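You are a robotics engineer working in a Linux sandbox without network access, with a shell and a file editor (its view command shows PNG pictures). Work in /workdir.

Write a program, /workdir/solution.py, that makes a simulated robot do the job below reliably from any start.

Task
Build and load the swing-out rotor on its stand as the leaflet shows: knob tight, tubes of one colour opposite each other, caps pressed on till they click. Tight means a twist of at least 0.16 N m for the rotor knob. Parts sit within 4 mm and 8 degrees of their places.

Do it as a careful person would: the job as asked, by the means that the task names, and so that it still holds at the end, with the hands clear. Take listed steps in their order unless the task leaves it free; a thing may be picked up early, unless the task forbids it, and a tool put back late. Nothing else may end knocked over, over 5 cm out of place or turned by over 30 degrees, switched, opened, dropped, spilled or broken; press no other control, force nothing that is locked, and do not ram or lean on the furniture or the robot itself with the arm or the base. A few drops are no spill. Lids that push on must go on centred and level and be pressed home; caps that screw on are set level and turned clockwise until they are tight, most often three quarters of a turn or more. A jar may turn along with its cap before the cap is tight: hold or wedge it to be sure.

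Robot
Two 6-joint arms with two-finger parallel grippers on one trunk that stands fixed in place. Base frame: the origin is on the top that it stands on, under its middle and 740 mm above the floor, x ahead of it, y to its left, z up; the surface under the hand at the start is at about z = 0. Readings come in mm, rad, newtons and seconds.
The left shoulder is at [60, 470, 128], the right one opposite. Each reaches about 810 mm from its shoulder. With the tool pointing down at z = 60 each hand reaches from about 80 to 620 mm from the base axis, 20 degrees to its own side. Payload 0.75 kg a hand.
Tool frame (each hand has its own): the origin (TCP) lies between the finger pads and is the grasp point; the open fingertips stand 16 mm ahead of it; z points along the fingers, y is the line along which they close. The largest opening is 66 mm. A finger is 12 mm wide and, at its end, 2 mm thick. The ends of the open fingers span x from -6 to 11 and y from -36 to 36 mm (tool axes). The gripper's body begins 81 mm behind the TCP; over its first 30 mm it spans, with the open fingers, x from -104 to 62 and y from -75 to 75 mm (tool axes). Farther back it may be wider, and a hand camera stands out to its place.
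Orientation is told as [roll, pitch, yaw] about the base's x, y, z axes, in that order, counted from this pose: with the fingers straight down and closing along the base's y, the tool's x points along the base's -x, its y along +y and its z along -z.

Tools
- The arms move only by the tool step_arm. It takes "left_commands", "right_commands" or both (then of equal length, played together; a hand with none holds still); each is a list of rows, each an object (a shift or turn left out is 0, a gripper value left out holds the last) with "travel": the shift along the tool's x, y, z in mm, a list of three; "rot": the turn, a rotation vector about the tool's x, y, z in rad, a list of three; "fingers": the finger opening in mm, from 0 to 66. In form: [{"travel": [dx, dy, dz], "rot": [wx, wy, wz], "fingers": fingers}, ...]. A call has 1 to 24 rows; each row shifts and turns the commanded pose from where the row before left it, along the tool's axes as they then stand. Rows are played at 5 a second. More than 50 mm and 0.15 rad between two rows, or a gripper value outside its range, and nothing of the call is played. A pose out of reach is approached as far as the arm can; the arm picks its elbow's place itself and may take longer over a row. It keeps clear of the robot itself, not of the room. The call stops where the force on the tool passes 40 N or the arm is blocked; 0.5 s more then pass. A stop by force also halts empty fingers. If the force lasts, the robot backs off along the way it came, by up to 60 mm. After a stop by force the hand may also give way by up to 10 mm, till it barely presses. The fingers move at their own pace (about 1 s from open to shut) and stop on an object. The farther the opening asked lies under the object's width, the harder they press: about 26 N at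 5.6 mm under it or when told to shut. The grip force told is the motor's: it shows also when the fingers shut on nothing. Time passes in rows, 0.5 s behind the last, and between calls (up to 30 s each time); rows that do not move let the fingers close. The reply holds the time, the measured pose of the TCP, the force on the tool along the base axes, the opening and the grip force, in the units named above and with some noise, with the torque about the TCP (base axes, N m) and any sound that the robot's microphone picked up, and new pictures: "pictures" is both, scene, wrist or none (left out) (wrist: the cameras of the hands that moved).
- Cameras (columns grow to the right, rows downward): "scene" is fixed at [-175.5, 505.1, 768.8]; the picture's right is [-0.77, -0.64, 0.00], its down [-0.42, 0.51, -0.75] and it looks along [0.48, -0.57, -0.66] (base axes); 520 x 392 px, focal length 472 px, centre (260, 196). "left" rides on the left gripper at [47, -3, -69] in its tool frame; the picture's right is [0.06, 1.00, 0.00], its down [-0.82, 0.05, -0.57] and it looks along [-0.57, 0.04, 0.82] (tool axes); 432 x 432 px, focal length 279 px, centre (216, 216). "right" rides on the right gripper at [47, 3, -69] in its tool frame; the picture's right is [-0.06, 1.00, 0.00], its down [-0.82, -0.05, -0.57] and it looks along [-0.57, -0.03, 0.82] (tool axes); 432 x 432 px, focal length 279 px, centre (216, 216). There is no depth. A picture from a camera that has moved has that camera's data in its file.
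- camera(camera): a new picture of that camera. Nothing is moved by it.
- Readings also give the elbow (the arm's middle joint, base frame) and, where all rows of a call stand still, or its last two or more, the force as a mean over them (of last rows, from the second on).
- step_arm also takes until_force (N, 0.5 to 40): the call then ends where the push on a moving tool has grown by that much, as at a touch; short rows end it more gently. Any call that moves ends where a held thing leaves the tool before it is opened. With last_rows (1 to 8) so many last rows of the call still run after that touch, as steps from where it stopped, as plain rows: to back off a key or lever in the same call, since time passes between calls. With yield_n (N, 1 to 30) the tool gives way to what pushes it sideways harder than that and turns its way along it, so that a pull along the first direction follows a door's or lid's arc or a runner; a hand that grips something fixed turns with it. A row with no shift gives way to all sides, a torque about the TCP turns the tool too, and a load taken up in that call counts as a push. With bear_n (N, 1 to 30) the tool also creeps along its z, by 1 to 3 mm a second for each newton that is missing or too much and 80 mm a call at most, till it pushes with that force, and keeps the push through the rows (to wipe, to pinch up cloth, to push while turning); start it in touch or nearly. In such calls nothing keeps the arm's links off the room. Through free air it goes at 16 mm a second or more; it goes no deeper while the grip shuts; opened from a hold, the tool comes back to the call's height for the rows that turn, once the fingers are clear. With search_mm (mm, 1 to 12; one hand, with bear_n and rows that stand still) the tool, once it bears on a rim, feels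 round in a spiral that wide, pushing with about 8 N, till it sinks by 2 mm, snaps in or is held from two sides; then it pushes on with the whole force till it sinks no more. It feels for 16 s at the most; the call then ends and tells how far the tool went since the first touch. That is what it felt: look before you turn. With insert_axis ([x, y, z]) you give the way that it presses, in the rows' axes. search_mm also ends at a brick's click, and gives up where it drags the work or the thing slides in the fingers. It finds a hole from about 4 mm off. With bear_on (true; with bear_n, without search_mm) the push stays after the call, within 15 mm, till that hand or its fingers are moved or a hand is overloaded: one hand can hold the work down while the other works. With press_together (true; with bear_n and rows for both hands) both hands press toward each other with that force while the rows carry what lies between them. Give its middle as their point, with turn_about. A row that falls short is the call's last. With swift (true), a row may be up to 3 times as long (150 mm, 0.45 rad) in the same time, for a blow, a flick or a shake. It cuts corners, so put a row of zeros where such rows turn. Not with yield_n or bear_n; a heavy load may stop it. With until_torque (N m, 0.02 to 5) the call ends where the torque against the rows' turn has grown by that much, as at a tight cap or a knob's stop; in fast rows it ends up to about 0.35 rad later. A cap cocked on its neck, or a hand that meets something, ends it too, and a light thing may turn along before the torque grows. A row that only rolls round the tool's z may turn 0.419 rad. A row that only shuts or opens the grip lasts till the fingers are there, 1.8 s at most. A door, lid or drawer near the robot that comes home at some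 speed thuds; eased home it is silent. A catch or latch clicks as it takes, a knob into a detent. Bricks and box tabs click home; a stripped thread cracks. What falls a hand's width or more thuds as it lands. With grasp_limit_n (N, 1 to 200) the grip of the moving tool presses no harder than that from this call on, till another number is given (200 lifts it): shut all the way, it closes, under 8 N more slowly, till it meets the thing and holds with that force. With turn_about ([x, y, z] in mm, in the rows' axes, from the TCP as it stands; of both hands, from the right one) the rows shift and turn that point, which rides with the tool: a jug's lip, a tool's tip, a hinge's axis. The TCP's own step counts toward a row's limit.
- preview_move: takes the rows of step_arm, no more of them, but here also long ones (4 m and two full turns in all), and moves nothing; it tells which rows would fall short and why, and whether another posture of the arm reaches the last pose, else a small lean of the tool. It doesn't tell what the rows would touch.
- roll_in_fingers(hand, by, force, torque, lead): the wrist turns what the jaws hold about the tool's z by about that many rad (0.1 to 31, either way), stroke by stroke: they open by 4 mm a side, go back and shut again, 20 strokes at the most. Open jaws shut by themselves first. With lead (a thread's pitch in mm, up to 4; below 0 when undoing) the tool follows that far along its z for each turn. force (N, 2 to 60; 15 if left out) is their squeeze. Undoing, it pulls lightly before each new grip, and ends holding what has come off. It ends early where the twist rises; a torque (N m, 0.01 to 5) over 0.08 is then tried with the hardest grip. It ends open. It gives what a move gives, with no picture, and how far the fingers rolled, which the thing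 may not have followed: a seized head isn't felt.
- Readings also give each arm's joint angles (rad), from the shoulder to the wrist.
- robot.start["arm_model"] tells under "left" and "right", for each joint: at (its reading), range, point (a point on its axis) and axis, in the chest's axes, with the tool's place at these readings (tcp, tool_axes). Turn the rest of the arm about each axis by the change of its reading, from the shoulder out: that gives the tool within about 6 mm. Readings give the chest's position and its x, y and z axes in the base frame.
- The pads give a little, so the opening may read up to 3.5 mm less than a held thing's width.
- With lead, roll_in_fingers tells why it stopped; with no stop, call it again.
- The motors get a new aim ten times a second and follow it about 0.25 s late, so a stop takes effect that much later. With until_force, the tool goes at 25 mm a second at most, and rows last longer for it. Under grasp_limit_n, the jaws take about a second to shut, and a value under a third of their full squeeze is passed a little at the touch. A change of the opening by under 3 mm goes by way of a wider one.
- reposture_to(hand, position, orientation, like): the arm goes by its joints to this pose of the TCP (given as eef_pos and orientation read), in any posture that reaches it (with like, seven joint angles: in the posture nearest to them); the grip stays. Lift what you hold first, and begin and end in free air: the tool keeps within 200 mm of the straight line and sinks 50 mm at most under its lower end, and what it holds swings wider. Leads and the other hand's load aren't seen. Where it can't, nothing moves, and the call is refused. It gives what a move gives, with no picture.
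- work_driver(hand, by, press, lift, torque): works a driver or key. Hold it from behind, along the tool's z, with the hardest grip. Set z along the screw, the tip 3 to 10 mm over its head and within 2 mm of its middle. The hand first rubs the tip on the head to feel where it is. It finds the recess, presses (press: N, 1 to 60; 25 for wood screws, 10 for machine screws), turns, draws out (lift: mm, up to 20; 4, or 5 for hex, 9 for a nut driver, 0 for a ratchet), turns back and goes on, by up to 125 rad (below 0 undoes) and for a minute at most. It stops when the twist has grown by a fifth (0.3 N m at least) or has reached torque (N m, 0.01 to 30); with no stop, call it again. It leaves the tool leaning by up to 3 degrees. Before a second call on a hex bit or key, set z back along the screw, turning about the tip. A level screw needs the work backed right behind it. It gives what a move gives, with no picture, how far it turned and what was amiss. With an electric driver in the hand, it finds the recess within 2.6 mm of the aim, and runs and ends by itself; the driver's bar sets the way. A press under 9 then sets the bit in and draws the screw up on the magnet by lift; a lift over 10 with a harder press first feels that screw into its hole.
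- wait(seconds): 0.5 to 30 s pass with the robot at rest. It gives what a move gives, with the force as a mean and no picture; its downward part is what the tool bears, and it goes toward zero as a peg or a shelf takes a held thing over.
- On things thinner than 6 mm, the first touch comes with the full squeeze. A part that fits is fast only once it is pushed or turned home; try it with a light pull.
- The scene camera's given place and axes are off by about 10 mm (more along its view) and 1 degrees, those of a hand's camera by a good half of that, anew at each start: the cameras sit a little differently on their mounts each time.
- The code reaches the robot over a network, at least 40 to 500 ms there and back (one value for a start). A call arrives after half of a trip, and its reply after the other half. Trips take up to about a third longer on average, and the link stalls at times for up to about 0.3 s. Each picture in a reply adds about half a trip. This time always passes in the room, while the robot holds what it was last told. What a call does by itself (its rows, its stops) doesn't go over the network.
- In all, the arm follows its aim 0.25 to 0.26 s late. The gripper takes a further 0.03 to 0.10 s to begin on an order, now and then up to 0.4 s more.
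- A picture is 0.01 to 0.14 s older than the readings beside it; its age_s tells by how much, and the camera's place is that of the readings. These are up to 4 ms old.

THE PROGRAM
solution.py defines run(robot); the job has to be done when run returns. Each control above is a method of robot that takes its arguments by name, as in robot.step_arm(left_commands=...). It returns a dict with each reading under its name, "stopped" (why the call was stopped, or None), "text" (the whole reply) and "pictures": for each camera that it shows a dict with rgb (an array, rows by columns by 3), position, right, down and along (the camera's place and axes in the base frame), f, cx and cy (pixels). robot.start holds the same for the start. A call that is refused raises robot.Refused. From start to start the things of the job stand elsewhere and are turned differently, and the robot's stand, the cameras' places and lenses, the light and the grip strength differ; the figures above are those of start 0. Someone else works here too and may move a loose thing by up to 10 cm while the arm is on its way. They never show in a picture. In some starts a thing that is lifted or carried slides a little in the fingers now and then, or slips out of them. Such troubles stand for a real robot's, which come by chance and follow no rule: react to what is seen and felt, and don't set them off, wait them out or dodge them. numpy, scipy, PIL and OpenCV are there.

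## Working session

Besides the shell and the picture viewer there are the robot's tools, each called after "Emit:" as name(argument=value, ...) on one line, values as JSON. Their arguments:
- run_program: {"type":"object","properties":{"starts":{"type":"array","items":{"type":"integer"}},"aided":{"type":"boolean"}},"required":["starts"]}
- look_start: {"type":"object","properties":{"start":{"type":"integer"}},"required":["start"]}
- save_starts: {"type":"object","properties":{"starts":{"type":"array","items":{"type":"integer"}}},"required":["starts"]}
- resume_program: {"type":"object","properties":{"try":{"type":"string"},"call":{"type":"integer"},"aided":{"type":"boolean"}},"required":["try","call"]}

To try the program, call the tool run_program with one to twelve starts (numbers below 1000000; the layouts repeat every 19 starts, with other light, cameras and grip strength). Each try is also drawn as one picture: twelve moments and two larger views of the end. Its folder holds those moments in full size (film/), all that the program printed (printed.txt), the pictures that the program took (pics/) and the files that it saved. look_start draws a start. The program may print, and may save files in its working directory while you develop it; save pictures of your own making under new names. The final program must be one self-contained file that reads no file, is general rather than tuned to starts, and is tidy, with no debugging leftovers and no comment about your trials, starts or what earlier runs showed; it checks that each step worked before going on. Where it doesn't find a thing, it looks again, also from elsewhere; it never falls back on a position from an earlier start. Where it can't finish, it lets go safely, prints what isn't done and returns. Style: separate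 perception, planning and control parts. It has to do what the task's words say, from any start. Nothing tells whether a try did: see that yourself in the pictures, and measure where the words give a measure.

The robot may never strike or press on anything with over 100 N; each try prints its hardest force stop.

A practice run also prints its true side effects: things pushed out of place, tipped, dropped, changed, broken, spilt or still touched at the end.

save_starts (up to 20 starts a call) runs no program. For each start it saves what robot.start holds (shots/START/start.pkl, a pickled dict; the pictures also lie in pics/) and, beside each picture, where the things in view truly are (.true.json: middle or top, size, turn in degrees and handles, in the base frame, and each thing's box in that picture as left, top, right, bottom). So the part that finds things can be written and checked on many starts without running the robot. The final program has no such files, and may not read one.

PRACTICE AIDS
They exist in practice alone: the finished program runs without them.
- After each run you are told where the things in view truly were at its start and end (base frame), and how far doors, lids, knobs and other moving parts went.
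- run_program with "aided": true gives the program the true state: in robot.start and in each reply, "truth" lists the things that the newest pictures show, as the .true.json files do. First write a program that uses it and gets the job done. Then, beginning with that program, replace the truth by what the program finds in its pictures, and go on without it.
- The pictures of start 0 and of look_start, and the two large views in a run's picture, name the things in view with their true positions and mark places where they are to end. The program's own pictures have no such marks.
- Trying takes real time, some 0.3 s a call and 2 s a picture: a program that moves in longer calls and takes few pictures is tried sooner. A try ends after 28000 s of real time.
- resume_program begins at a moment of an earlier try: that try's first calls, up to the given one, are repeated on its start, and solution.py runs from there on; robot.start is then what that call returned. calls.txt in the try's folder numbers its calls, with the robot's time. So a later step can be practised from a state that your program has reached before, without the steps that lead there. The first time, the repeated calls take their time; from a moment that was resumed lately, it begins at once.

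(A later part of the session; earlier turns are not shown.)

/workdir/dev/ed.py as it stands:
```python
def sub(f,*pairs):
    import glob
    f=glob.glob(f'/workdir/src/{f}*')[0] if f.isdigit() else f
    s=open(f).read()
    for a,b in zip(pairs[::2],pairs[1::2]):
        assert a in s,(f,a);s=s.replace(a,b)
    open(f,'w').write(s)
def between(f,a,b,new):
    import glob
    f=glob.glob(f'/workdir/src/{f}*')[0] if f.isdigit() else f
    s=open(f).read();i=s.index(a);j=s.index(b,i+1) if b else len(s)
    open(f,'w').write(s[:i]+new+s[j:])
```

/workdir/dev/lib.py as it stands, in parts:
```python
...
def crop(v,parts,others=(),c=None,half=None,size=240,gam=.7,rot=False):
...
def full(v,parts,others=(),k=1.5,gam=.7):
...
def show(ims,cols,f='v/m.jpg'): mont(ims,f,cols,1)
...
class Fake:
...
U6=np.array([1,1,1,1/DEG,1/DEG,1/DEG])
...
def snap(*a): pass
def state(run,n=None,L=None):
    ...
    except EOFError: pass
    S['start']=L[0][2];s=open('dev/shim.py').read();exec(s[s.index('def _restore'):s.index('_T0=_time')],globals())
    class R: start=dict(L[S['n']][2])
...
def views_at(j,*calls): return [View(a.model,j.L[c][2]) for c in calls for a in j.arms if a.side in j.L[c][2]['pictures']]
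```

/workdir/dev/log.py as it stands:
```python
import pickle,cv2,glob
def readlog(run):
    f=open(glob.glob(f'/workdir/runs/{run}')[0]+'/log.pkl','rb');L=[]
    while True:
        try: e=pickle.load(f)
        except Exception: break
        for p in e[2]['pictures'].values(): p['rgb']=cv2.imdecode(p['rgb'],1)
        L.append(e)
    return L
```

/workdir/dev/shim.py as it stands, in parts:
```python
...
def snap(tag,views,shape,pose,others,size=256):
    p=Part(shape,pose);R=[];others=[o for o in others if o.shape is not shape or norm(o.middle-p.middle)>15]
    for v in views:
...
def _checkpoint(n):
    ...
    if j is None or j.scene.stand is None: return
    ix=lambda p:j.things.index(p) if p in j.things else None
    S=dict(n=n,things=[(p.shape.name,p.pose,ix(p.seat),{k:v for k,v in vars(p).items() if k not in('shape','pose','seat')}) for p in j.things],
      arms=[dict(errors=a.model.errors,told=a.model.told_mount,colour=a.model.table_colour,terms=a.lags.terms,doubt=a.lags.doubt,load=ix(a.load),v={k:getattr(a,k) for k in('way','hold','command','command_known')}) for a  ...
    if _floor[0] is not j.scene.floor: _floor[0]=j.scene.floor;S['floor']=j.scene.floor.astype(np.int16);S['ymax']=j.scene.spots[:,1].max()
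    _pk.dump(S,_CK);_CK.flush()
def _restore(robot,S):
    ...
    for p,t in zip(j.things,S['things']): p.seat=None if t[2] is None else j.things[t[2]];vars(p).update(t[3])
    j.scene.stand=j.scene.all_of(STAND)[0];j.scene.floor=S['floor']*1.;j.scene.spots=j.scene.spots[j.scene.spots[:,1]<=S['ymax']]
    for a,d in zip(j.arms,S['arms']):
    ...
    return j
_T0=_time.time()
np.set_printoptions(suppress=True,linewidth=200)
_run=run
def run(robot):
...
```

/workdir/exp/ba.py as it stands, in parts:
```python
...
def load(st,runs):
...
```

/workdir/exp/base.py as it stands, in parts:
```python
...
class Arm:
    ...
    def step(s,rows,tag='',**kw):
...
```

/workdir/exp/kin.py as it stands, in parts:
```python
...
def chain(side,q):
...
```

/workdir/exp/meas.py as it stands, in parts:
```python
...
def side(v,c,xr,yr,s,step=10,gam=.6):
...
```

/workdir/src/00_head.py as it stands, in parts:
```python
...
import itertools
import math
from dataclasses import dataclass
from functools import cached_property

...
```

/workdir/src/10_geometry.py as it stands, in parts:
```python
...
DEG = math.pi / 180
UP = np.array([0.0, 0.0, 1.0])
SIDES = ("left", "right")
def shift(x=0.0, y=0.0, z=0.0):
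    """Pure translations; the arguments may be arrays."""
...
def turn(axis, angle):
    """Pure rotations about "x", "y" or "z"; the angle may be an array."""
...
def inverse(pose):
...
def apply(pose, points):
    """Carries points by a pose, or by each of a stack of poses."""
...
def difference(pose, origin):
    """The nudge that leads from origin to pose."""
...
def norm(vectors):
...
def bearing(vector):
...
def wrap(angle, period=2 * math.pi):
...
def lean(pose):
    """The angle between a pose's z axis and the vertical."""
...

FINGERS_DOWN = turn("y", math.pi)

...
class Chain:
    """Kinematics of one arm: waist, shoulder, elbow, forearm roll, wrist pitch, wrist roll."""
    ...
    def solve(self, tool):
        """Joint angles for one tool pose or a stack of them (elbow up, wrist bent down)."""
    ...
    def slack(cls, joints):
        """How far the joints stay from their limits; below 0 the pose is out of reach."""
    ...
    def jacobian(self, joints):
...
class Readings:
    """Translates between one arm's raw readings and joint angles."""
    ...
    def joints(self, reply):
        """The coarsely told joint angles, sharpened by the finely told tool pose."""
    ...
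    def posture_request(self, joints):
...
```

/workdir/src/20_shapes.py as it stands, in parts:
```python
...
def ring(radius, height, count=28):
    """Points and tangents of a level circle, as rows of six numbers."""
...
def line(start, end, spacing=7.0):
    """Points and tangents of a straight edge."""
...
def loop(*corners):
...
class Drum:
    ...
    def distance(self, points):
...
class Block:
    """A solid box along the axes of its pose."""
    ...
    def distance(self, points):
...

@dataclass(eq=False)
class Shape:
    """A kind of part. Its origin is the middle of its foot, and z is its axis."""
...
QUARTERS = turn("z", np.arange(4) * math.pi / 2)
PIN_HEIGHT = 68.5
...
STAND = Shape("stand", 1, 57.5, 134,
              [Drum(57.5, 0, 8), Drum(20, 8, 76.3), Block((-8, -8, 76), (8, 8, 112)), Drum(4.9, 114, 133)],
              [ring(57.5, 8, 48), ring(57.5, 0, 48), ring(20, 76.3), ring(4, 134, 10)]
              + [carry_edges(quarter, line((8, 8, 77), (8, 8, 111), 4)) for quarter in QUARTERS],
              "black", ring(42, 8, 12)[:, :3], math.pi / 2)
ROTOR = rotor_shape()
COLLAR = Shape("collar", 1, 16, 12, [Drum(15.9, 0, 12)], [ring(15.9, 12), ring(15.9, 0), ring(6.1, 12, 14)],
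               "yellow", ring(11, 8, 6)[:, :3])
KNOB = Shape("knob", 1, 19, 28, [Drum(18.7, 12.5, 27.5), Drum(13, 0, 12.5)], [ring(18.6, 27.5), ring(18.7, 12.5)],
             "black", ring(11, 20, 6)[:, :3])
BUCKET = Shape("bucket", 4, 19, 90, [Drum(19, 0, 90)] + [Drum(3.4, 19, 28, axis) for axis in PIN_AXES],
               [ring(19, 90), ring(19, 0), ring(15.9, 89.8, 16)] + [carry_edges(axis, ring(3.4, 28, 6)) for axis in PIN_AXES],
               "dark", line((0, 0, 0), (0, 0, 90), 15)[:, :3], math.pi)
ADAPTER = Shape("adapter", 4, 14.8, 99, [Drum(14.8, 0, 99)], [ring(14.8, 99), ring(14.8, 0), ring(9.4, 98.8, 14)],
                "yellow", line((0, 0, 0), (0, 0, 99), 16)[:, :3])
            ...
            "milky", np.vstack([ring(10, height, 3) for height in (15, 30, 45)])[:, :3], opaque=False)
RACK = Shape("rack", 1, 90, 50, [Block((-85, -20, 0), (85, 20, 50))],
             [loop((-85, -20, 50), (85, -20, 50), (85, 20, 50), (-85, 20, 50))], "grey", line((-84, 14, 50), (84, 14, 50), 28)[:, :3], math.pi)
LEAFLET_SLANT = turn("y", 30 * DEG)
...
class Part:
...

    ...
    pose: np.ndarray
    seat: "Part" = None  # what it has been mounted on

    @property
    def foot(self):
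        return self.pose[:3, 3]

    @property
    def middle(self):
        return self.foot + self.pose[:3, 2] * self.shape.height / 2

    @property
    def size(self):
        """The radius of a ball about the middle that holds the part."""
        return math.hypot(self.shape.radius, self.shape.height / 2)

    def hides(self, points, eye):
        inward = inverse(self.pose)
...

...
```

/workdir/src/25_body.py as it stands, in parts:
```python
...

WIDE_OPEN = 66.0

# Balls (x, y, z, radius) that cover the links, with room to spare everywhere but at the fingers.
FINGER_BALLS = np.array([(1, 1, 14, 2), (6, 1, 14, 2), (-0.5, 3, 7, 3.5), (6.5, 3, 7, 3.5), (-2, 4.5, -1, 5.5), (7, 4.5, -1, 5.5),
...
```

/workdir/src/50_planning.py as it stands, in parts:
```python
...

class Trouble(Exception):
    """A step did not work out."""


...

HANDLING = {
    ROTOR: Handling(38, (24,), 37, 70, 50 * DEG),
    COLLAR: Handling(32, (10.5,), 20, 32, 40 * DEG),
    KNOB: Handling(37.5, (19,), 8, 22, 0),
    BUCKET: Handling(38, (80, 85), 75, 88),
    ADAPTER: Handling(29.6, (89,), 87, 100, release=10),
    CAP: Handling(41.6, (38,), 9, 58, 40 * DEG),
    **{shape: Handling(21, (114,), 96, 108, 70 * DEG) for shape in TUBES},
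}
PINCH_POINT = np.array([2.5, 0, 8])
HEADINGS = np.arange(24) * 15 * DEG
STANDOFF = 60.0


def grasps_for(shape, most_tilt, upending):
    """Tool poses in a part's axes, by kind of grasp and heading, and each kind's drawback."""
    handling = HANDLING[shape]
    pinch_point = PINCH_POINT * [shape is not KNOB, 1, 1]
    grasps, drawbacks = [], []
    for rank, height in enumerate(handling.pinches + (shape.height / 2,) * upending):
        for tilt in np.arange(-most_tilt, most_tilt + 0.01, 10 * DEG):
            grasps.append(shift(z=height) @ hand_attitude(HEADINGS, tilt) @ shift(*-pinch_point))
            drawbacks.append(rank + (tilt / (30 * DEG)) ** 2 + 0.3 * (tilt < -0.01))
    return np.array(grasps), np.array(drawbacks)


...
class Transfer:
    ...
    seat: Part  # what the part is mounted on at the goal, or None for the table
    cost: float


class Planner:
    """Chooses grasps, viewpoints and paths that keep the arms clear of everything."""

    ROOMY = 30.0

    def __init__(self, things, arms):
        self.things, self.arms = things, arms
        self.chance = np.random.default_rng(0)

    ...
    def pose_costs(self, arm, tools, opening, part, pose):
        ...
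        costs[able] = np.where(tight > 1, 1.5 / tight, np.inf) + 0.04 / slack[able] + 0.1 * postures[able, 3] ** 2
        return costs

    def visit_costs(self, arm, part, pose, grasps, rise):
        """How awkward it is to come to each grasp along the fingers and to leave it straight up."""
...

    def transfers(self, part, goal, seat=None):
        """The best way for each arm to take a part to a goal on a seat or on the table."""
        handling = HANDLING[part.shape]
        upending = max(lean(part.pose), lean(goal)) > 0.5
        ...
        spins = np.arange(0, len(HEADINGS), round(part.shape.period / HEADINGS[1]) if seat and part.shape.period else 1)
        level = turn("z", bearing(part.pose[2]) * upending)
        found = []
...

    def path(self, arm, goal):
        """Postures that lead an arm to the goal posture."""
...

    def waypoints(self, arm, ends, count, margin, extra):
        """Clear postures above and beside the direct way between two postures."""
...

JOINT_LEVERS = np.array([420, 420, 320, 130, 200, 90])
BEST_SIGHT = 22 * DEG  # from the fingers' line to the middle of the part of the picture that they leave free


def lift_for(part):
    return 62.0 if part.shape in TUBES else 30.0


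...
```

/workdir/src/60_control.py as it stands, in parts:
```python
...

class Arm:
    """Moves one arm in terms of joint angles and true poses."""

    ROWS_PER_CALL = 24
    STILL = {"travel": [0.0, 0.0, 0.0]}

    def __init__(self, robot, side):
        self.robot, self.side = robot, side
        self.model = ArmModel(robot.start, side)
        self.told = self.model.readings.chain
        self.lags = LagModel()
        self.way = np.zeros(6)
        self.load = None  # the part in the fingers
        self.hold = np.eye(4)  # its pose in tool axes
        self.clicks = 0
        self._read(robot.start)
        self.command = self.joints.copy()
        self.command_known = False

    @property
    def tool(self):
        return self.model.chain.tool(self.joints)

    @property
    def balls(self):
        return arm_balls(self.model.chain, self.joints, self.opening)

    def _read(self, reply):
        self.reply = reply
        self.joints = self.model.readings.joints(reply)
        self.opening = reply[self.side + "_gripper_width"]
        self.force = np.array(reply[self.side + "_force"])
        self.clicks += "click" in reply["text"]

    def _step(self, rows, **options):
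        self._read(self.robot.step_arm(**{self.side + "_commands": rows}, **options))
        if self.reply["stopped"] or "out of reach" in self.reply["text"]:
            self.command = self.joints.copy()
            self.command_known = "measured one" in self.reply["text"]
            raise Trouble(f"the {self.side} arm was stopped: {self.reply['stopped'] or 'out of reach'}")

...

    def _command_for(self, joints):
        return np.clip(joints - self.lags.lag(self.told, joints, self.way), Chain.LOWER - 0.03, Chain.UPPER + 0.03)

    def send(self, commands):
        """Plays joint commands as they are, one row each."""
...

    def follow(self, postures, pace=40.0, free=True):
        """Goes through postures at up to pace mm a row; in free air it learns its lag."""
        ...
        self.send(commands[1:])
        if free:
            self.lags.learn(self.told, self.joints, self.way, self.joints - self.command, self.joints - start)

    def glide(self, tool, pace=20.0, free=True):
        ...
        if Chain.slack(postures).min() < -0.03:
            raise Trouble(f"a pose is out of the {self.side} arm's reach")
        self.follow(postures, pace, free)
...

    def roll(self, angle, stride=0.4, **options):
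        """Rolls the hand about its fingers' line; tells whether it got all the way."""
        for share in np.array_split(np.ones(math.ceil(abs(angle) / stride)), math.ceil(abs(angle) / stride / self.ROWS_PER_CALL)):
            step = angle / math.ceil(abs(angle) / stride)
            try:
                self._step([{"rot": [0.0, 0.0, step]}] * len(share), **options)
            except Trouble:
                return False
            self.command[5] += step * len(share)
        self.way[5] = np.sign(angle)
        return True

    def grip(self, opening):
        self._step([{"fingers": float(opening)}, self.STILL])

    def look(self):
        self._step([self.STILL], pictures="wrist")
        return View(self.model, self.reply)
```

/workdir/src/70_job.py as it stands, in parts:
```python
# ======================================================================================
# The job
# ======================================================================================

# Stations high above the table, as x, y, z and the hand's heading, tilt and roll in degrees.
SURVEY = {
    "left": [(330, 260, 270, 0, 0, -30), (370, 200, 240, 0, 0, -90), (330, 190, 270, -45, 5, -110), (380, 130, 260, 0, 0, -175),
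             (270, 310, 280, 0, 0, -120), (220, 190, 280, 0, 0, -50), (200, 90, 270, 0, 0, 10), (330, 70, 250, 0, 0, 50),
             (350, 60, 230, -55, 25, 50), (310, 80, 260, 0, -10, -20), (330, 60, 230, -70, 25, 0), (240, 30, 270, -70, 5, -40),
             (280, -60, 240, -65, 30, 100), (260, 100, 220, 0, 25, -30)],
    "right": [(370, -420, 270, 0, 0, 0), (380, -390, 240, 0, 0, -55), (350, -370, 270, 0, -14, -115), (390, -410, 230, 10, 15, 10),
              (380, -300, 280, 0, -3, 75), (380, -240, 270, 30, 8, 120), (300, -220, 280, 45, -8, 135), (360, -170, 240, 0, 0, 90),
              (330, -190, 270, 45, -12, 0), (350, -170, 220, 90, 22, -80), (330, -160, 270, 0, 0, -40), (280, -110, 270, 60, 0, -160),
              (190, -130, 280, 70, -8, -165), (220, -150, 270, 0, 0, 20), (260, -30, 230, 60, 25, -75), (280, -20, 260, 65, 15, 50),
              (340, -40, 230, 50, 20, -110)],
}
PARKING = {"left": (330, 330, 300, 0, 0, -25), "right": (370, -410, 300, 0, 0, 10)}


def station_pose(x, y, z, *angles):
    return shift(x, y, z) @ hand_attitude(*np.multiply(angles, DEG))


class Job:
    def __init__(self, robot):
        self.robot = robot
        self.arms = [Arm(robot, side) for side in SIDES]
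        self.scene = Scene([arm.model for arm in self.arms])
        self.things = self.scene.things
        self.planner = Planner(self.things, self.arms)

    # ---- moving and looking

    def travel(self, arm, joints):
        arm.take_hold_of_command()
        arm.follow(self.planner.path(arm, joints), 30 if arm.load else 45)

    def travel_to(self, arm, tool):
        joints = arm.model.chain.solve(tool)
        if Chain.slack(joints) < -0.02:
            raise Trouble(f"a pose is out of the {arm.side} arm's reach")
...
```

```bash
cd /workdir && cat > /tmp/t.py <<'E'
exec(open('/workdir/dev/lib.py').read())
for run in ('014_start3','014_start15','014_start6'):
    L=readlog(run);f=open(f'runs/{run}/state.pkl','rb');R=Readings(L[0][2],'right');X=[]
    while True:
        try:S=pickle.load(f)
        except EOFError:break
        e=L[S['n']];a=S['arms'][1]
        if 'right_commands' not in e[1] or len(e[1]['right_commands'])==24 or not a['v']['command_known']:continue
        q=R.joints(e[2]);J=R.chain.jacobian(q);tau=J.T@np.r_[np.array(e[2]['right_force'])/1000,e[2]['right_torque']]
        X.append((q-a['v']['command'],tau,LagModel._causes(R.chain,q,a['v']['way'])[:,0],a['v']['way']))
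    X=np.array(X)
    for k in range(6):
        A=np.c_[X[:,1,k],X[:,2,k],np.ones(len(X))];c=np.linalg.lstsq(A,X[:,0,k],rcond=None)[0];print(run,k,c*1000,'res',round(np.std(X[:,0,k]-A@c)*1000,1),'of',round(np.std(X[:,0,k])*1000,1),'tau',round(X[:,1,k].std(),2))
E
OMP_NUM_THREADS=1 python /tmp/t.py; cat > /tmp/t.py <<'E'
exec(open('/workdir/dev/lib.py').read())
j=state('014_start3',69);V=views_at(j,*range(1,70));r=j.scene.all_of(RACK)[0];print(r.pose,[t.foot for t in j.scene.all_of(*TUBES)])
show([crop(v,[r],size=400,half=115) for v in views_of(r,V,6)],3)
E
OMP_NUM_THREADS=1 python /tmp/t.py; grep -h -o '"name": "tube block"[^}]*' shots/*/pics/*.true.json | head -2
```

```text
014_start3 0 [ 7.47  0.   -0.3 ] res 5.6 of 6.0 tau 0.3
014_start3 1 [ 3.6  -0.87  8.88] res 17.0 of 17.7 tau 1.25
014_start3 2 [  6.71  33.03 -86.05] res 15.4 of 19.7 tau 1.49
014_start3 3 [3.33 0.   1.59] res 8.3 of 8.3 tau 0.14
014_start3 4 [-2.61  1.41 -0.11] res 7.5 of 8.0 tau 0.99
014_start3 5 [ 44.14   0.   -13.38] res 14.6 of 15.0 tau 0.08
014_start15 0 [ 4.3   0.   -0.14] res 4.4 of 4.6 tau 0.27
014_start15 1 [7.87 1.86 7.71] res 10.5 of 12.2 tau 0.77
014_start15 2 [  3.46   8.35 -18.6 ] res 5.2 of 6.4 tau 0.99
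014_start15 3 [ 4.34  0.   -1.31] res 3.6 of 3.7 tau 0.2
014_start15 4 [ 2.28 -0.8   2.42] res 5.3 of 5.5 tau 0.65
014_start15 5 [79.67  0.    1.77] res 8.2 of 12.5 tau 0.12
014_start6 0 [ 3.98  0.   -0.61] res 3.7 of 3.9 tau 0.32
014_start6 1 [ 6.01 -0.85 15.89] res 8.7 of 10.6 tau 1.04
014_start6 2 [  3.91  12.39 -19.34] res 7.5 of 9.2 tau 1.05
014_start6 3 [18.37  0.    2.28] res 4.9 of 5.9 tau 0.19
014_start6 4 [ 0.74  7.92 -3.61] res 5.4 of 5.5 tau 0.64
014_start6 5 [81.61  0.   -3.23] res 6.2 of 10.9 tau 0.11
[[ -0.33   0.94  -0.   197.11]
 [ -0.94  -0.33  -0.   102.49]
 [ -0.    -0.     1.     0.91]
 [  0.     0.     0.     1.  ]] [array([216.09, 160.82,   4.84]), array([202.98, 121.88,   4.85]), array([189.55,  81.76,   4.75]), array([175.69,  41.77,   4.96])]
```

View /workdir/v/m.jpg

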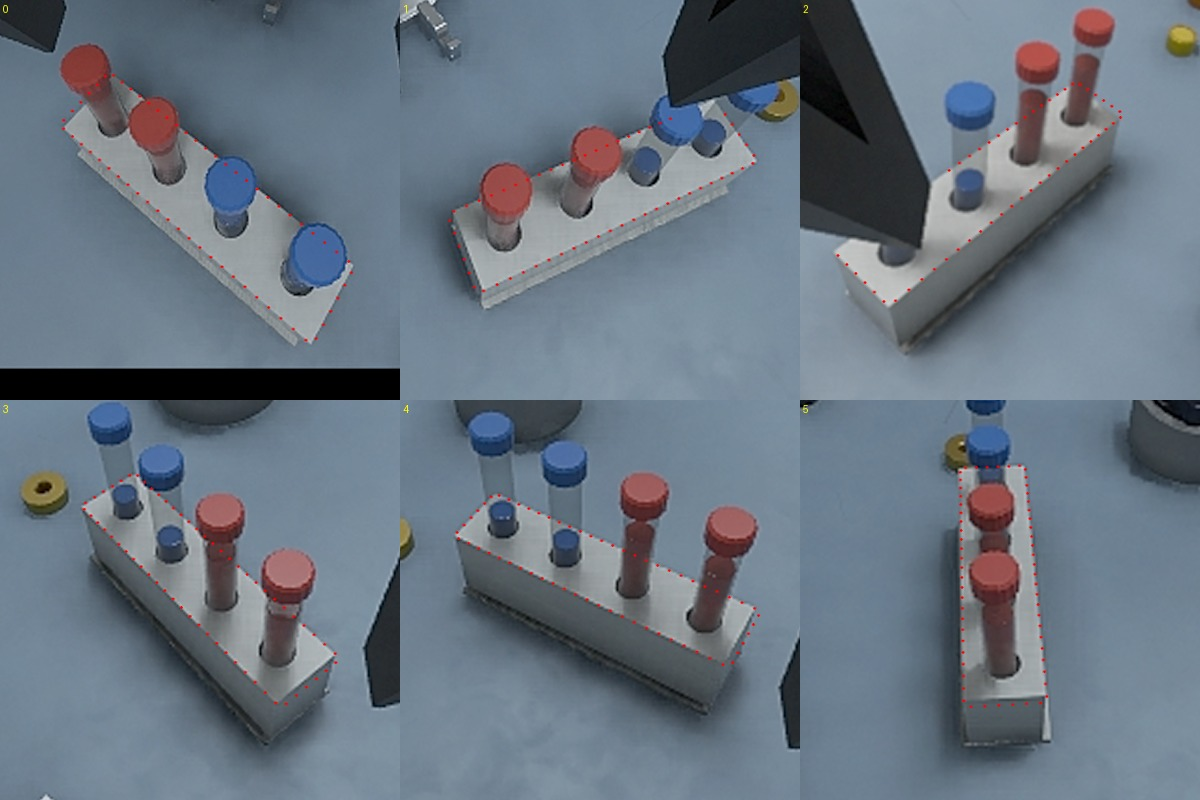

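```bash
cd /workdir && cat > /tmp/t.py <<'E'
exec(open('/workdir/dev/lib.py').read())
for run in ('014_start3',):
    L=readlog(run);f=open(f'runs/{run}/state.pkl','rb');R=Readings(L[0][2],'right');X=[]
    while True:
        try:S=pickle.load(f)
        except EOFError:break
        e=L[S['n']];a=S['arms'][1]
        if 'right_commands' not in e[1] or len(e[1]['right_commands'])==24 or not a['v']['command_known']:continue
        q=R.joints(e[2]);J=R.chain.jacobian(q);tau=J.T@np.r_[np.array(e[2]['right_force'])/1000,e[2]['right_torque']]
        X.append((S['n'],((q-a['v']['command'])*1000).round().astype(int),difference(R.chain.tool(q),R.chain.tool(a['v']['command']))*U6,tau,a['v']['way']))
    np.set_printoptions(precision=1)
    for x in X[::22]+X[-12:]:print(*x)
E
OMP_NUM_THREADS=1 python /tmp/t.py
```

```text
69 [11 21  3 -5 -4 14] [ 3.4  3.1 -7.5 -0.5  1.1 -0.3] [-0.1 -0.1 -1.5 -0.1 -1.1  0.1] [-1. -1.  1.  1.  1. -1.]
96 [ 0 35 21 -2 -4  6] [ -3.1  -2.3 -23.7  -1.7   2.5  -0.3] [-0.3  1.6  0.8 -0.1 -0.2 -0. ] [-1.  1.  1.  1. -1. -1.]
122 [-2 31 13 -5  3  8] [  0.7  -3.4 -19.4  -2.6   0.9  -0.5] [-0.4  1.2  0.9 -0.1  0.   0. ] [ 1.  -1.  -1.   1.   1.  -0.6]
152 [-3 32 22 -4 -3 14] [  0.5  -3.7 -20.9  -2.3   1.1  -0.7] [ 0.1  1.7  1.   0.4 -0.2  0. ] [ 1. -1. -1.  1.  1. -1.]
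183 [-3 12  0 -2 -4  4] [ 1.3  0.  -3.6 -0.4  0.  -0.3] [-0.1 -0.3 -0.9 -0.2 -0.3 -0.1] [ 1.  1.  1. -1. -1.  1.]
209 [-3 14 13  0 -7 15] [  0.2  -1.8 -10.3  -0.8   0.8  -1. ] [-0.2 -0.4 -1.5 -0.1 -1.   0.1] [ 0.9  1.   1.  -1.  -1.  -1. ]
231 [  0   0   0   0   0 -43] [-0.  -0.  -0.  -0.   0.   2.5] [-0.2 -0.7 -0.9 -0.3 -0.2 -0.4] [ 0.9  1.   1.  -1.  -1.   1. ]
260 [  2   3 -25   3  14 -13] [ 0.8  3.1  5.9  0.4 -0.3  0.9] [-0.2 -0.4 -0.5 -0.  -0.3  0. ] [-0.7  1.   1.   0.5 -1.  -1. ]
291 [  6   9  -2  -2   0 -22] [-1.8  1.9 -4.3 -0.4  0.2  1.6] [ 0.3  0.1 -1.4  0.  -1.4 -0.1] [-1.  -0.4  1.   1.  -1.  -0.8]
320 [ -2 -11  -7  -3   8 -26] [ 1.5 -0.1  6.6  0.3 -0.5  1.5] [-0.  -0.6 -0.8 -0.  -0.2 -0.1] [ 1.  1.  1. -1. -1.  1.]
351 [ -7 -18 -10  12  -4 -25] [ 3.6  2.  10.7  1.2 -1.1  0.7] [ 0.1 -2.4 -2.1 -0.1 -0.4  0.1] [-1.  1.  1.  1. -1. -1.]
380 [ -2  -6   3   7   1 -18] [-0.9 -0.4  2.5  0.4  0.1  1. ] [-0.1  1.   1.7 -0.1  1.3  0. ] [ 1.   1.  -1.   0.9  1.   0.3]
410 [-10   3  -3   3   0 -29] [ 2.3 -1.   0.2  0.1  0.   1.1] [-0.1  0.  -1.6 -0.  -1.   0. ] [-1. -1.  1.  1. -1. -1.]
440 [ -7   0 -20  17   3 -34] [ 5.2  1.8  5.7  1.2 -0.7  1.3] [-0.5 -0.9 -0.8 -0.2 -0.1 -0.1] [ 1.  1.  1. -1. -1.  1.]
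469 [  1  23 -16   8  13 -19] [ 0.9  3.2 -6.9 -0.6  0.8  1.2] [ 0.4 -1.2 -2.9  0.2 -2.2  0.1] [-1. -1.  1.  1. -1. -1.]
499 [-15   5   0  15  12 -36] [ 2.2 -3.  -1.7 -0.   0.2  1.1] [-0.7  0.1 -1.7  0.  -1.2 -0. ] [ 1.  1.  1.  1. -1. -1.]
528 [ -8 -10  -8   8   3 -36] [ 2.  -0.6  7.   0.5 -0.6  1.5] [-0.2 -0.6 -0.5 -0.1 -0.  -0.1] [ 1.  1.  1. -1. -1.  1.]
557 [  0  15   7   4   4 -17] [ -0.8   0.4 -10.7  -1.2   1.    1. ] [-0.4  1.1  0.9 -0.1  0.2  0.1] [ 0.5 -1.  -1.  -0.5  1.  -1. ]
570 [ -4   2 -26   8  14 -30] [ 1.5  0.6  7.1  0.5 -0.3  1.5] [-0.1 -0.6 -0.8 -0.  -0.4 -0. ] [ 1.   1.   1.  -0.9 -1.   1. ]
572 [ -4   2 -17   5   7 -24] [ 1.9  0.2  4.4  0.3 -0.3  1.2] [ 0.4 -0.4 -0.9  0.2 -0.6 -0. ] [-0.4 -1.   1.   1.  -1.  -1. ]
573 [  4  24 -19   3  12 -14] [ 0.5  3.6 -6.3 -0.6  0.7  1. ] [ 0.4 -0.1 -2.4  0.2 -2.1  0.1] [-0.4 -1.   1.   1.  -1.  -1. ]
575 [  4  23 -19   3  12 -14] [ 0.4  3.5 -6.2 -0.6  0.7  1. ] [ 0.3 -0.4 -2.4  0.1 -1.9  0.1] [-1.  1.  1.  1. -1. -1.]
576 [  5  -5 -15   5   6 -20] [-0.8  3.9  7.8  0.6 -0.6  1.4] [-0.1 -1.3 -1.2 -0.  -0.4  0.1] [-1.  1.  1.  1. -1. -1.]
578 [  5  -6 -14   5   3 -20] [-0.5  4.   7.6  0.7 -0.7  1.4] [ 0.9 -1.7 -1.5  0.3 -0.5  0. ] [-1.   1.   1.   0.7 -1.   1. ]
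579 [  4  -4 -20   8  11 -34] [-0.6  4.   8.5  0.6 -0.5  2.1] [ 0.3 -0.8 -0.7  0.1 -0.2 -0.1] [-1.   1.   1.   0.7 -1.   1. ]
581 [  4  -4 -19   8  10 -32] [-0.6  4.   8.   0.5 -0.5  2. ] [ 0.  -0.7 -0.7  0.  -0.3 -0. ] [-1.  -1.   1.   1.  -1.  -0.5]
582 [  3  14 -21   8  12 -21] [ 0.1  4.1 -0.8 -0.   0.3  1.3] [ 0.  -1.3 -2.8 -0.  -1.6  0. ] [-1.  -1.   1.   1.  -1.  -0.5]
584 [  3  14 -20   9  11 -20] [ 0.1  4.1 -0.7  0.1  0.3  1.2] [-0.3 -1.4 -2.7 -0.1 -1.5 -0. ] [-1.  1.  1.  1. -1. -1.]
585 [  5 -25 -31   8   6 -16] [ 2.   6.8 23.2  1.9 -2.1  1.1] [-0.2 -8.1 -5.8  0.2 -1.   0.1] [-1.  1.  1.  1. -1. -1.]
587 [  5 -25 -30   8   5 -16] [ 2.   6.8 23.1  2.  -2.1  1.1] [ 0.3 -8.  -5.5  0.3 -0.8  0.1] [-1.  1.  1.  1. -1. -1.]
```

```bash
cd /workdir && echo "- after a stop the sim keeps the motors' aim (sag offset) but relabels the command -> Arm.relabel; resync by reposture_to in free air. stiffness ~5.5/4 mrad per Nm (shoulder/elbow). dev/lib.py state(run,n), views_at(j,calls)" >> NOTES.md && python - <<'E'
exec(open('/workdir/dev/ed.py').read())

# ---------------- shapes / places
sub('20','''    seat: "Part" = None  # what it has been mounted on
''','''    seat: "Part" = None  # what it has been mounted on
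    fastened: bool = False  # screwed tight or clicked home
''','''    @property
    def size(self):''','''    @property
    def top(self):
        return self.foot + self.pose[:3, 2] * self.shape.height

    @property
    def perched(self):
        """Whether it rests on something else than the table or the rack's floor."""
        upright = abs(self.pose[2, 2])
        if upright > 0.7:
            return upright < 0.99 or self.middle[2] > self.shape.height / 2 + 8
        return upright > 0.07 or self.middle[2] > self.shape.radius + 3

    @property
    def size(self):''',"Block((-85, -20, 0), (85, 20, 50))","Block((-84, -20, 0), (84, 20, 50))",
"[loop((-85, -20, 50), (85, -20, 50), (85, 20, 50), (-85, 20, 50))], \"grey\", line((-84, 14, 50), (84, 14, 50), 28)[:, :3], math.pi)",
"[loop((-84, -20, 50), (84, -20, 50), (84, 20, 50), (-84, 20, 50))],\n             \"grey\", line((-84, 14, 50), (84, 14, 50), 28)[:, :3], math.pi)")
open('src/20_shapes.py','a').write('''# The leaflet's steps in order: the parts, what carries them, and where they belong in its axes.
LEAFLET_STEPS = [
    ((ROTOR,), STAND, [shift(z=76.3)]),
    ((COLLAR,), ROTOR, [shift(z=38)]),
    ((KNOB,), COLLAR, [shift(z=12)]),
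    ((BUCKET,), ROTOR, QUARTERS @ shift(71.7, 0, 12.9 - PIN_HEIGHT)),
    ((ADAPTER,), BUCKET, [shift(z=3.5)]),
    (TUBES, ADAPTER, [shift(z=5)]),
    ((CAP,), BUCKET, [shift(z=80)]),
]


@dataclass(eq=False)
class Place:
    """Where one part belongs."""

    shapes: tuple
    seat: Part
    pose: np.ndarray


class Trouble(Exception):
    """A step did not work out."""


class NoWay(Trouble):
    """A move was not begun, because it cannot be made."""


''')
sub('10','''FINGERS_DOWN = turn''','''def levelled(pose, height):
    """A nearly upright pose made plumb about the point of its axis at that height."""
    return shift(*apply(pose, [0, 0, height]) - height * UP) @ turn("z", bearing(pose[:, 0]))


FINGERS_DOWN = turn''')
sub('25',"WIDE_OPEN = 66.0\n","WIDE_OPEN = 66.0\nPINCH_POINT = np.array([2.5, 0, 8])  # the middle of the finger pads in tool axes\n")

# ---------------- scene
open('src/48_scene.py','w').write('''# ======================================================================================
# Perception: keeping track of the table
# ======================================================================================

POSTURES = {ROTOR: ("upright",), COLLAR: ("upright", "lying"), **{shape: ("upright", "lying") for shape in TUBES}}
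ALL_POSTURES = ("upright", "lying", "inverted")
NEIGHBOUR_PATCH = Shape("neighbour's patch", 1, 3000, 80, [Block((-1000, 440, 0), (1000, 1000, 80))], [], "grey", [], opaque=False)


class Scene:
    """What is known of the table."""

    KINDS = (ADAPTER, BUCKET, ROTOR, *TUBES, COLLAR, KNOB, CAP)

    def __init__(self, models):
        self.models = models
        self.things = [Part(TRUNK, np.eye(4))]
        self.stand = None
        self.spots = table_grid((-70, 720), (-760, 420)).reshape(-1, 3)  # where parts are looked for
        self.floor = self.spots  # where parts may be put down

    def all_of(self, *shapes):
        return [thing for thing in self.things if thing.shape in shapes]

    def loose(self, *shapes):
        return [part for part in self.all_of(*shapes or self.KINDS) if part.seat is None]

    def mounted(self, *shapes):
        return [part for part in self.all_of(*shapes) if part.seat or part is self.stand]

    def missing(self):
        return [shape for shape in self.KINDS if len(self.all_of(shape)) < shape.number]

    def unfastened(self):
        return [part for part in self.mounted(KNOB, CAP) if not part.fastened]

    def open_places(self):
        """The empty places of the first step of the leaflet that has any."""
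        for shapes, carrier, offsets in LEAFLET_STEPS:
            places = [Place(shapes, seat, seat.pose @ offset) for seat in self.mounted(carrier) for offset in offsets]
            places = [place for place in places
                      if all(norm(part.foot - place.pose[:3, 3]) > 30 for part in self.mounted(*shapes))]
            if places:
                return places
        return []

    def learn(self, views):
        """Calibrates the arms and finds the room and the parts in a first round of pictures."""
        landmarks = Landmarks(views)
        calibrate(self.models, views, [landmarks], (20, 10, 5, 3, 2, 1, 1, 0.7, 0.5, 0.5))
        for model in self.models:
            learn_table_colour(model, views)
        stands = search(STAND, "upright", self.spots, views, self.things, 3, level=5)
        if not stands:
            raise Trouble("the stand was not found")
        self.stand = stands[0]
        leaflet = find_leaflet(self.stand, landmarks.sure_points(), views)
        self.things += [self.stand, leaflet, Part(NEIGHBOUR_PATCH, shift(y=self.stand.foot[1]))]
        for shapes, level in ((self.KINDS[:3], 5), (self.KINDS, 0.5)):
            self.find(shapes, views, ["upright"], level)
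            standing = self.all_of(STAND, ROTOR, BUCKET, ADAPTER, COLLAR, KNOB)
            calibrate(self.models, views, [landmarks, Outlines(views, standing, self.things)], (3, 2, 1, 0.5, 0.5))
        leaflet.pose = find_leaflet(self.stand, landmarks.sure_points(), views).pose
        self.things += find_walls(leaflet, views)
        self.update(views)
        spots = self.spots[self.spots[:, 0] > 60][::3]
        self.floor = spots[colour_share(spots[:, None] + ring(25, 0, 6)[:, :3], "table", views, [leaflet]) > 0.45]

    def update(self, views):
        """Forgets the loose parts that are gone from their places, and looks for all that are missing."""
        for part in self.loose():
            fit = self.fit_loose(part, views_of(part, views))
            if fit.support > CONVINCING - 0.05:
                part.pose = fit.pose
            elif fit.evidence > 25:
                note('gone', part.shape.name, part.middle, fit.support, fit.evidence)  #dbg
                self.things.remove(part)
        for place in self.open_places():
            for shape in set(place.shapes) & set(self.missing()):
                part = Part(shape, place.pose)
                if self.settle_on(part, place.seat, views_of(part, views), CONVINCING + 0.05):
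                    self.things.append(part)
        self.find(self.KINDS, views)

    def find(self, shapes, views, postures=ALL_POSTURES, level=0.5):
        """Adds the missing parts that the views show on the table."""
        for posture, shape in itertools.product(postures, shapes):
            wanted = shape.number - len(self.all_of(shape))
            if wanted and posture in POSTURES.get(shape, ALL_POSTURES):
                self.things += search(shape, posture, self.spots, views, self.things, wanted + 2, level)[:wanted]
        if len(self.all_of(*TUBES)) == 4 and not self.all_of(RACK):
            self.things.append(find_rack(self.all_of(*TUBES), views))

    def unseen_floor(self, views):
        """The free spots of the table that too few of the views show."""
        spots = self.spots[::23] + [0, 0, 20]
        spots = spots[np.min([thing.distance(spots) for thing in self.things], axis=0) > 12]
        sightings = np.zeros(len(spots))
        for view in views:
            rows = rows_in_sight(spots, view, [thing for thing in self.things if thing.shape.opaque])
            sightings[rows] += view.shows(view.project(spots[rows])[0])
        return spots[sightings < 3]

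    def fit_loose(self, part, views):
        if part.perched:
            return fit_part(part, views, self.things, [4, 4, 2, 0.05, 0.05, 0.1], shift(*part.middle), 5)
        return fit_resting(part, views, self.things, 6)

    def fit_held(self, part, tool, views):
        """Fits a part in the fingers, where it may have slid down or swung about the pinch."""
        pinch = tool @ shift(*PINCH_POINT)
        variants = [shift(z=-slide) @ pinch @ turn("y", swing * DEG) @ inverse(pinch) @ part.pose
                    for slide in (0, 3, 6, 9, 12, 16) for swing in (0, -5, 5, -10, 10, -16, 16, -24, 24)]
        others = [thing for thing in self.things if thing is not part]
        fits = [fit_part(Part(part.shape, guess), views, others, [2, 0.7, 2, 0.02, 0.1, 0.03], pinch)
                for guess in (part.pose, best_variant(part, variants, views, others))]
        return fits[1] if fits[1].support > fits[0].support + 0.05 else fits[0]

    def refit_mounted(self, part, views):
        """Follows a mounted part within its play."""
        play = 1.5 if part.shape in (BUCKET, ADAPTER) else 0.5
        spread = [play, play, 0.3, 0, 0, 0.03 * (part.shape.period > 0)]
        fit = fit_part(part, views, self.things, spread, shift(*part.top))
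        note('  seat', part.shape.name, difference(fit.pose, part.pose) * U6, fit.support, fit.evidence)  #dbg
        if fit.support > CONVINCING and fit.evidence > 25:
            part.pose = fit.pose

    def settle_on(self, part, seat, views, least_support):
        """Looks for a part whose pose is that of its place, and tells whether it is there or perches on it."""
        place = part.pose
        others = [thing for thing in self.things if thing is not part]
        raised = best_variant(part, list(shift(z=np.arange(0, 42, 3)) @ place), views, others)
        fits = [fit_part(Part(part.shape, guess), views, others, [2, 2, 4, 0.03, 0.03, 0.05], shift(*part.top), 5)
                for guess in (place, raised)]
        fit = fits[1] if fits[1].support > fits[0].support + 0.1 else fits[0]
        seen = Part(part.shape, fit.pose)
        offset = seen.top - part.top
        note(' SETTLE', part.shape.name, offset, lean(fit.pose) / DEG, fit.support, fit.evidence); snap('done', views[:2], part.shape, fit.pose, others)  #dbg
        if fit.support < least_support or fit.evidence < 15:
            return False
        if part.shape in TUBES and colour_share(apply(fit.pose[None], part.shape.colour_points), part.shape.colour, views) < 0.3:
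            return False
        unfastened_rise = {KNOB: 6, CAP: 2}.get(part.shape, 0)
        seated = norm(offset[:2]) < 5.5 and -3.5 < offset[2] < 3.5 + unfastened_rise and lean(fit.pose) < 6 * DEG
        part.pose, part.seat = (levelled(fit.pose, part.shape.height), seat) if seated else (fit.pose, None)
        return True


''')

# ---------------- planning
between('50','class Trouble','@dataclass\nclass Handling','')
sub('50',"PINCH_POINT = np.array([2.5, 0, 8])\n","")
between('50',"HANDLING = {","def grasps_for",'''HANDLING = {
    ROTOR: Handling(38, (24,), 37, 76, 50 * DEG),
    COLLAR: Handling(32, (10.5,), 20, 40, 40 * DEG),
    KNOB: Handling(37.5, (19,), 8, 28, 0, release=3),
    BUCKET: Handling(38, (80, 85), 75, 95),
    ADAPTER: Handling(29.6, (89,), 87, 107, release=9),
    CAP: Handling(41.6, (38,), 11, 66, 40 * DEG),
    **{shape: Handling(21, (114,), 94, 114, 70 * DEG, release=2) for shape in TUBES},
}
HEADINGS = np.arange(24) * 15 * DEG
STANDOFF = 60.0
JOINT_LEVERS = np.array([420, 420, 320, 130, 200, 90])
BEST_SIGHT = 22 * DEG  # from the fingers' line to the middle of the part of the picture that they leave free
WRIST_STROKE = 2.4  # how far the wrist rolls to either side when it turns the knob


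def lift_for(part):
    """How far a part must rise to be clear of where it rests."""
    if part.perched:
        return HANDLING[part.shape].hover if lean(part.pose) < 0.5 else 50.0
    return 66.0 if part.shape in TUBES else 30.0


''')
between('50',"\nJOINT_LEVERS = np.array([420, 420, 320, 130, 200, 90])\nBEST_SIGHT = 22 * DEG  # from the fingers' line to the middle of the part of the picture that they leave free\n\n\ndef lift_for(part):\n    return 62",None,'\n')
sub('50','''    cost: float


class Planner''','''    cost: float

    @property
    def hover(self):
        return HANDLING[self.part.shape].hover if self.seat else lift_for(Part(self.part.shape, self.goal))


class Planner''','''    def __init__(self, things, arms):
        self.things, self.arms = things, arms
''','''    def __init__(self, scene, arms):
        self.scene, self.things, self.arms = scene, scene.things, arms
        self.mishaps = {arm: [] for arm in arms}  # tool poses that did not work out
''','''        return costs

    def visit_costs''','''        for mishap in self.mishaps[arm]:
            apart = (tools - mishap)[:, :3] / [0.7, 0.7, 0.7, 80]
            costs += np.exp(-np.sum(apart**2, axis=(1, 2)))
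        return costs

    def visit_costs''')
between('50',"        level = turn(\"z\", bearing(part.pose[2])","    def waypoints",'''        level = turn("z", bearing(part.pose[2]) * (lean(part.pose) > 0.14))
        grasps, goal = level @ grasps, goal if seat else goal @ inverse(level)
        found = []
        for arm in self.arms:
            taking = self.visit_costs(arm, part, part.pose, grasps, lift_for(part)) + drawbacks[:, None]
            if np.isfinite(taking).any():
                leaving = self.leaving_costs(arm, part, goal, seat, grasps)
                costs = np.array([taking + np.roll(leaving, -spin, axis=1) for spin in spins])
                spin, kind, heading = np.unravel_index(costs.argmin(), costs.shape)
                spun_goal = goal @ turn("z", HEADINGS[spins[spin]])
                found.append(Transfer(arm, part, grasps[kind, heading], spun_goal, seat, costs.min()))
        return min((way for way in found if np.isfinite(way.cost)), key=lambda way: way.cost, default=None)

    def adapted(self, way):
        """A transfer made to suit the way the part now sits in the fingers, or None."""
        arm, period = way.arm, way.part.shape.period if way.seat else 0
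        spins = np.arange(0, 2 * math.pi - 0.01, period or HEADINGS[1])
        grasps = turn("z", spins) @ inverse(arm.hold)
        costs = self.leaving_costs(arm, way.part, way.goal, way.seat, grasps[None])[0] + np.abs(wrap(spins))
        if np.isfinite(costs).any():
            return replace(way, grasp=inverse(arm.hold), goal=way.goal @ turn("z", spins[costs.argmin()]))
        return None

    def free_spots(self, part, radius):
        """A few roomy places of the floor that the arms reach well, facing away from the arm; the best first."""
        floor, axis = self.scene.floor, self.scene.stand.foot
        room = np.min([thing.distance(floor + [0, 0, 8]) for thing in self.things if thing is not part], axis=0)
        room = np.minimum(room, norm(floor - axis) - ROTOR.radius - 10)
        shoulder = min((arm.model.chain.shoulder[:3, 3] for arm in self.arms), key=lambda point: norm(point - axis))
        reach = norm((floor - shoulder)[:, :2])
        costs = norm(floor - part.foot) / 200 + (80 / np.maximum(room, 1)) ** 3 + ((reach - 380) / 120) ** 4
        costs[room < radius + 22] = np.inf
        spots = []
        while len(spots) < 8 and np.isfinite(costs.min()):
            spots.append(floor[costs.argmin()])
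            costs[norm(floor - spots[-1]) < 70] = np.inf
        return [shift(*spot) @ turn("z", bearing(spot - shoulder)) for spot in spots]

    def resting_goals(self, part):
        """Poses in which a part can be left on the table, standing rather than lying."""
        shape = part.shape
        goals = [] if shape in TUBES else self.free_spots(part, shape.radius)
        if shape is not ROTOR:
            lying = shift(shape.height / 2, 0, shape.radius) @ turn("y", -math.pi / 2)
            goals += [spot @ lying for spot in self.free_spots(part, part.size)]
        return goals

    def removal(self, part):
        """A transfer that takes a part to a better place on the table, or None."""
        return next(filter(None, (self.transfer(part, goal) for goal in self.resting_goals(part))), None)

    def obstructions(self, places):
        """The loose parts that take up the room needed at these places, the tallest first."""
        shape = places[0].shapes[0]
        if shape is ROTOR:
            room, margin = [Block((0, -40, 0), (91, 40, 200), self.scene.stand.pose @ quarter) for quarter in QUARTERS], 14
        else:
            room, margin = [Part(shape, place.pose) for place in places], 4
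        parts = [part for part in self.scene.loose() if part.shape is not ROTOR
                 and min(space.distance(apply(part.pose, skin(part.shape))).min() for space in room) < margin]
        return sorted(parts, key=lambda part: -part.middle[2])

    def balanced(self, pairs):
        """Whether these pairs of a part and its place put tubes of one colour opposite each other."""
        tubes = [(part.shape, place.pose[:3, 3]) for part, place in pairs if part.shape in TUBES]
        tubes += [(part.shape, part.foot) for part in self.scene.mounted(*TUBES)]
        return all((a is b) == (norm(here - there) > 122) for (a, here), (b, there) in itertools.combinations(tubes, 2))

    def next_transfer(self, places):
        """The transfer that best serves to fill these places."""
        for way in filter(None, map(self.removal, self.obstructions(places))):
            return way
        parts = self.scene.loose(*places[0].shapes)
        ways = {(part, place): self.transfer(part, place.pose, place.seat) for part in parts for place in places}
        plans = filter(self.balanced, (list(zip(order, places)) for order in itertools.permutations(parts)))
        plan = min(plans, key=lambda pairs: sum(ways[pair].cost if ways[pair] else 30 for pair in pairs))
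        direct = [ways[pair] for pair in plan if ways[pair]]
        if direct:
            return max(direct, key=lambda way: norm(way.goal[:3, 3] - way.arm.model.chain.shoulder[:3, 3]))
        nearby = sorted(self.scene.loose(), key=lambda other: norm(other.middle - parts[0].middle))
        for way in filter(None, map(self.removal, parts + nearby[1:4])):
            return way
        raise NoWay(f"the {parts[0].shape.name} cannot be taken to its place")

    def lookout(self, way):
        """A posture in which the other arm is clear of a transfer and sees its end, or None."""
        arm, shape, chain = way.arm, way.part.shape, way.arm.model.chain
        postures = [chain.solve(shift(z=up) @ pose @ way.grasp @ shift(z=-back)) for pose in (way.goal, way.part.pose)
                    for up, back in ((way.hover, 0), (0, 0), (0, STANDOFF), (way.hover + 40, 0))]
        postures += [arm.joints, *np.linspace(postures[3], postures[7], 5)[1:-1]]
        if shape is KNOB:
            postures += [np.r_[postures[1][:5], roll] for roll in np.linspace(-3, 3, 12)]
        busy = [arm_balls(chain, posture, HANDLING[shape].width) for posture in postures]
        targets = way.goal[:3, 3] + line((0, 0, way.hover - 25), (0, 0, way.hover + 0.7 * shape.height), 8)[:, :3]
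        busy.append(Balls(targets[[0, -1]], np.full(2, shape.radius + 10.0)))
        own_eye = (chain.tool(postures[0]) @ arm.model.mount)[:3, 3]
        choices = self.viewpoints(self.partner(arm), targets, 220, 35 * DEG, busy, [way.part, self.scene.stand], [own_eye], busy[:1])
        return choices[0][1] if choices else None

    def path(self, arm, goal):
        """Postures that lead an arm to the goal posture."""
        extra = [self.partner(arm).balls]
        start = arm.joints
        ends = np.array([start, goal])
        at_ends = self.clearance(arm, ends, extra)

        def length(*route):
            return norm(np.diff(route, axis=0) * JOINT_LEVERS).sum()

        def clear(here, there):
            postures = np.linspace(here, there, 3 + int(length(here, there) / 10))
            needed = np.min(at_ends - 1 + margin / 160 * cdist(postures * JOINT_LEVERS, ends * JOINT_LEVERS), axis=1)
            return np.all(self.clearance(arm, postures, extra) >= np.minimum(needed, margin))

        for margin, count in ((24, 100), (16, 150), (8, 250)):
            if clear(start, goal):
                return [goal]
            from_start, to_goal = [], []
            for node in sorted(self.waypoints(arm, ends, count, margin, extra), key=lambda node: length(start, node, goal)):
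                entered, left = clear(start, node), clear(node, goal)
                if entered and left:
                    return [node, goal]
                from_start += [node] * bool(entered)
                to_goal += [node] * bool(left)
            pairs = sorted(itertools.product(from_start, to_goal), key=lambda pair: length(start, *pair, goal))
            for index in np.unique(np.geomspace(1, len(pairs), 60).astype(int)) if pairs else ():
                if clear(*pairs[index - 1]):
                    return [*pairs[index - 1], goal]
        raise NoWay(f"there is no clear way for the {arm.side} arm")

''')
sub('50','''    def transfers(self, part, goal, seat=None):
        """The best way for each arm to take a part to a goal on a seat or on the table."""
''','''    def leaving_costs(self, arm, part, goal, seat, grasps):
        handling = HANDLING[part.shape]
        if seat:
            return self.visit_costs(arm, part, shift(z=handling.release) @ goal, grasps, handling.hover - handling.release)
        return self.visit_costs(arm, part, goal, grasps, lift_for(Part(part.shape, goal)))

    def transfer(self, part, goal, seat=None):
        """The best way to take a part to a goal on a seat or on the table, or None."""
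''')
sub('00',"from dataclasses import dataclass\n","from dataclasses import dataclass, replace\n")

# ---------------- control
between('60','class Arm:','    def _command_for','''class Arm:
    """Moves one arm in terms of joint angles and true poses."""

    ROWS_PER_CALL = 24
    STILL = {"travel": [0.0, 0.0, 0.0]}
    SOFTNESS = np.array([12, 5.5, 4, 12, 8, 20]) * 1e-6  # of the joints, in rad for each N mm

    def __init__(self, robot, side):
        self.robot, self.side = robot, side
        self.model = ArmModel(robot.start, side)
        self.told = self.model.readings.chain
        self.lags = LagModel()
        self.way = np.zeros(6)  # which way each joint moved last
        self.load = None  # the part in the fingers
        self.hold = np.eye(4)  # its pose in tool axes
        self.clicks = 0
        self._read(robot.start)
        self.command = self.joints.copy()  # the motors' aim
        self.relabel = np.zeros(6)  # how far from that aim the robot counts its rows since a stop
        self.command_known = False

    @property
    def tool(self):
        return self.model.chain.tool(self.joints)

    @property
    def balls(self):
        return arm_balls(self.model.chain, self.joints, self.opening)

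    def _read(self, reply):
        self.reply = reply
        self.joints = self.model.readings.joints(reply)
        self.opening = reply[self.side + "_gripper_width"]
        self.twist = reply[self.side + "_torque"][2]
        self.clicks += any(sound in str(reply.get("heard")) for sound in ("click", "snap"))
        if self.load:
            self.load.pose = self.tool @ self.hold

    def _step(self, rows, **options):
        lag = self.joints - self.command
        self._read(self.robot.step_arm(**{self.side + "_commands": rows}, **options))
        self.command_known &= not self.reply["stopped"] and "out of reach" not in self.reply["text"]
        if self.reply["stopped"]:
            self.command, self.relabel = self.joints - lag, lag
        if self.load and not self.grips(self.load.shape):
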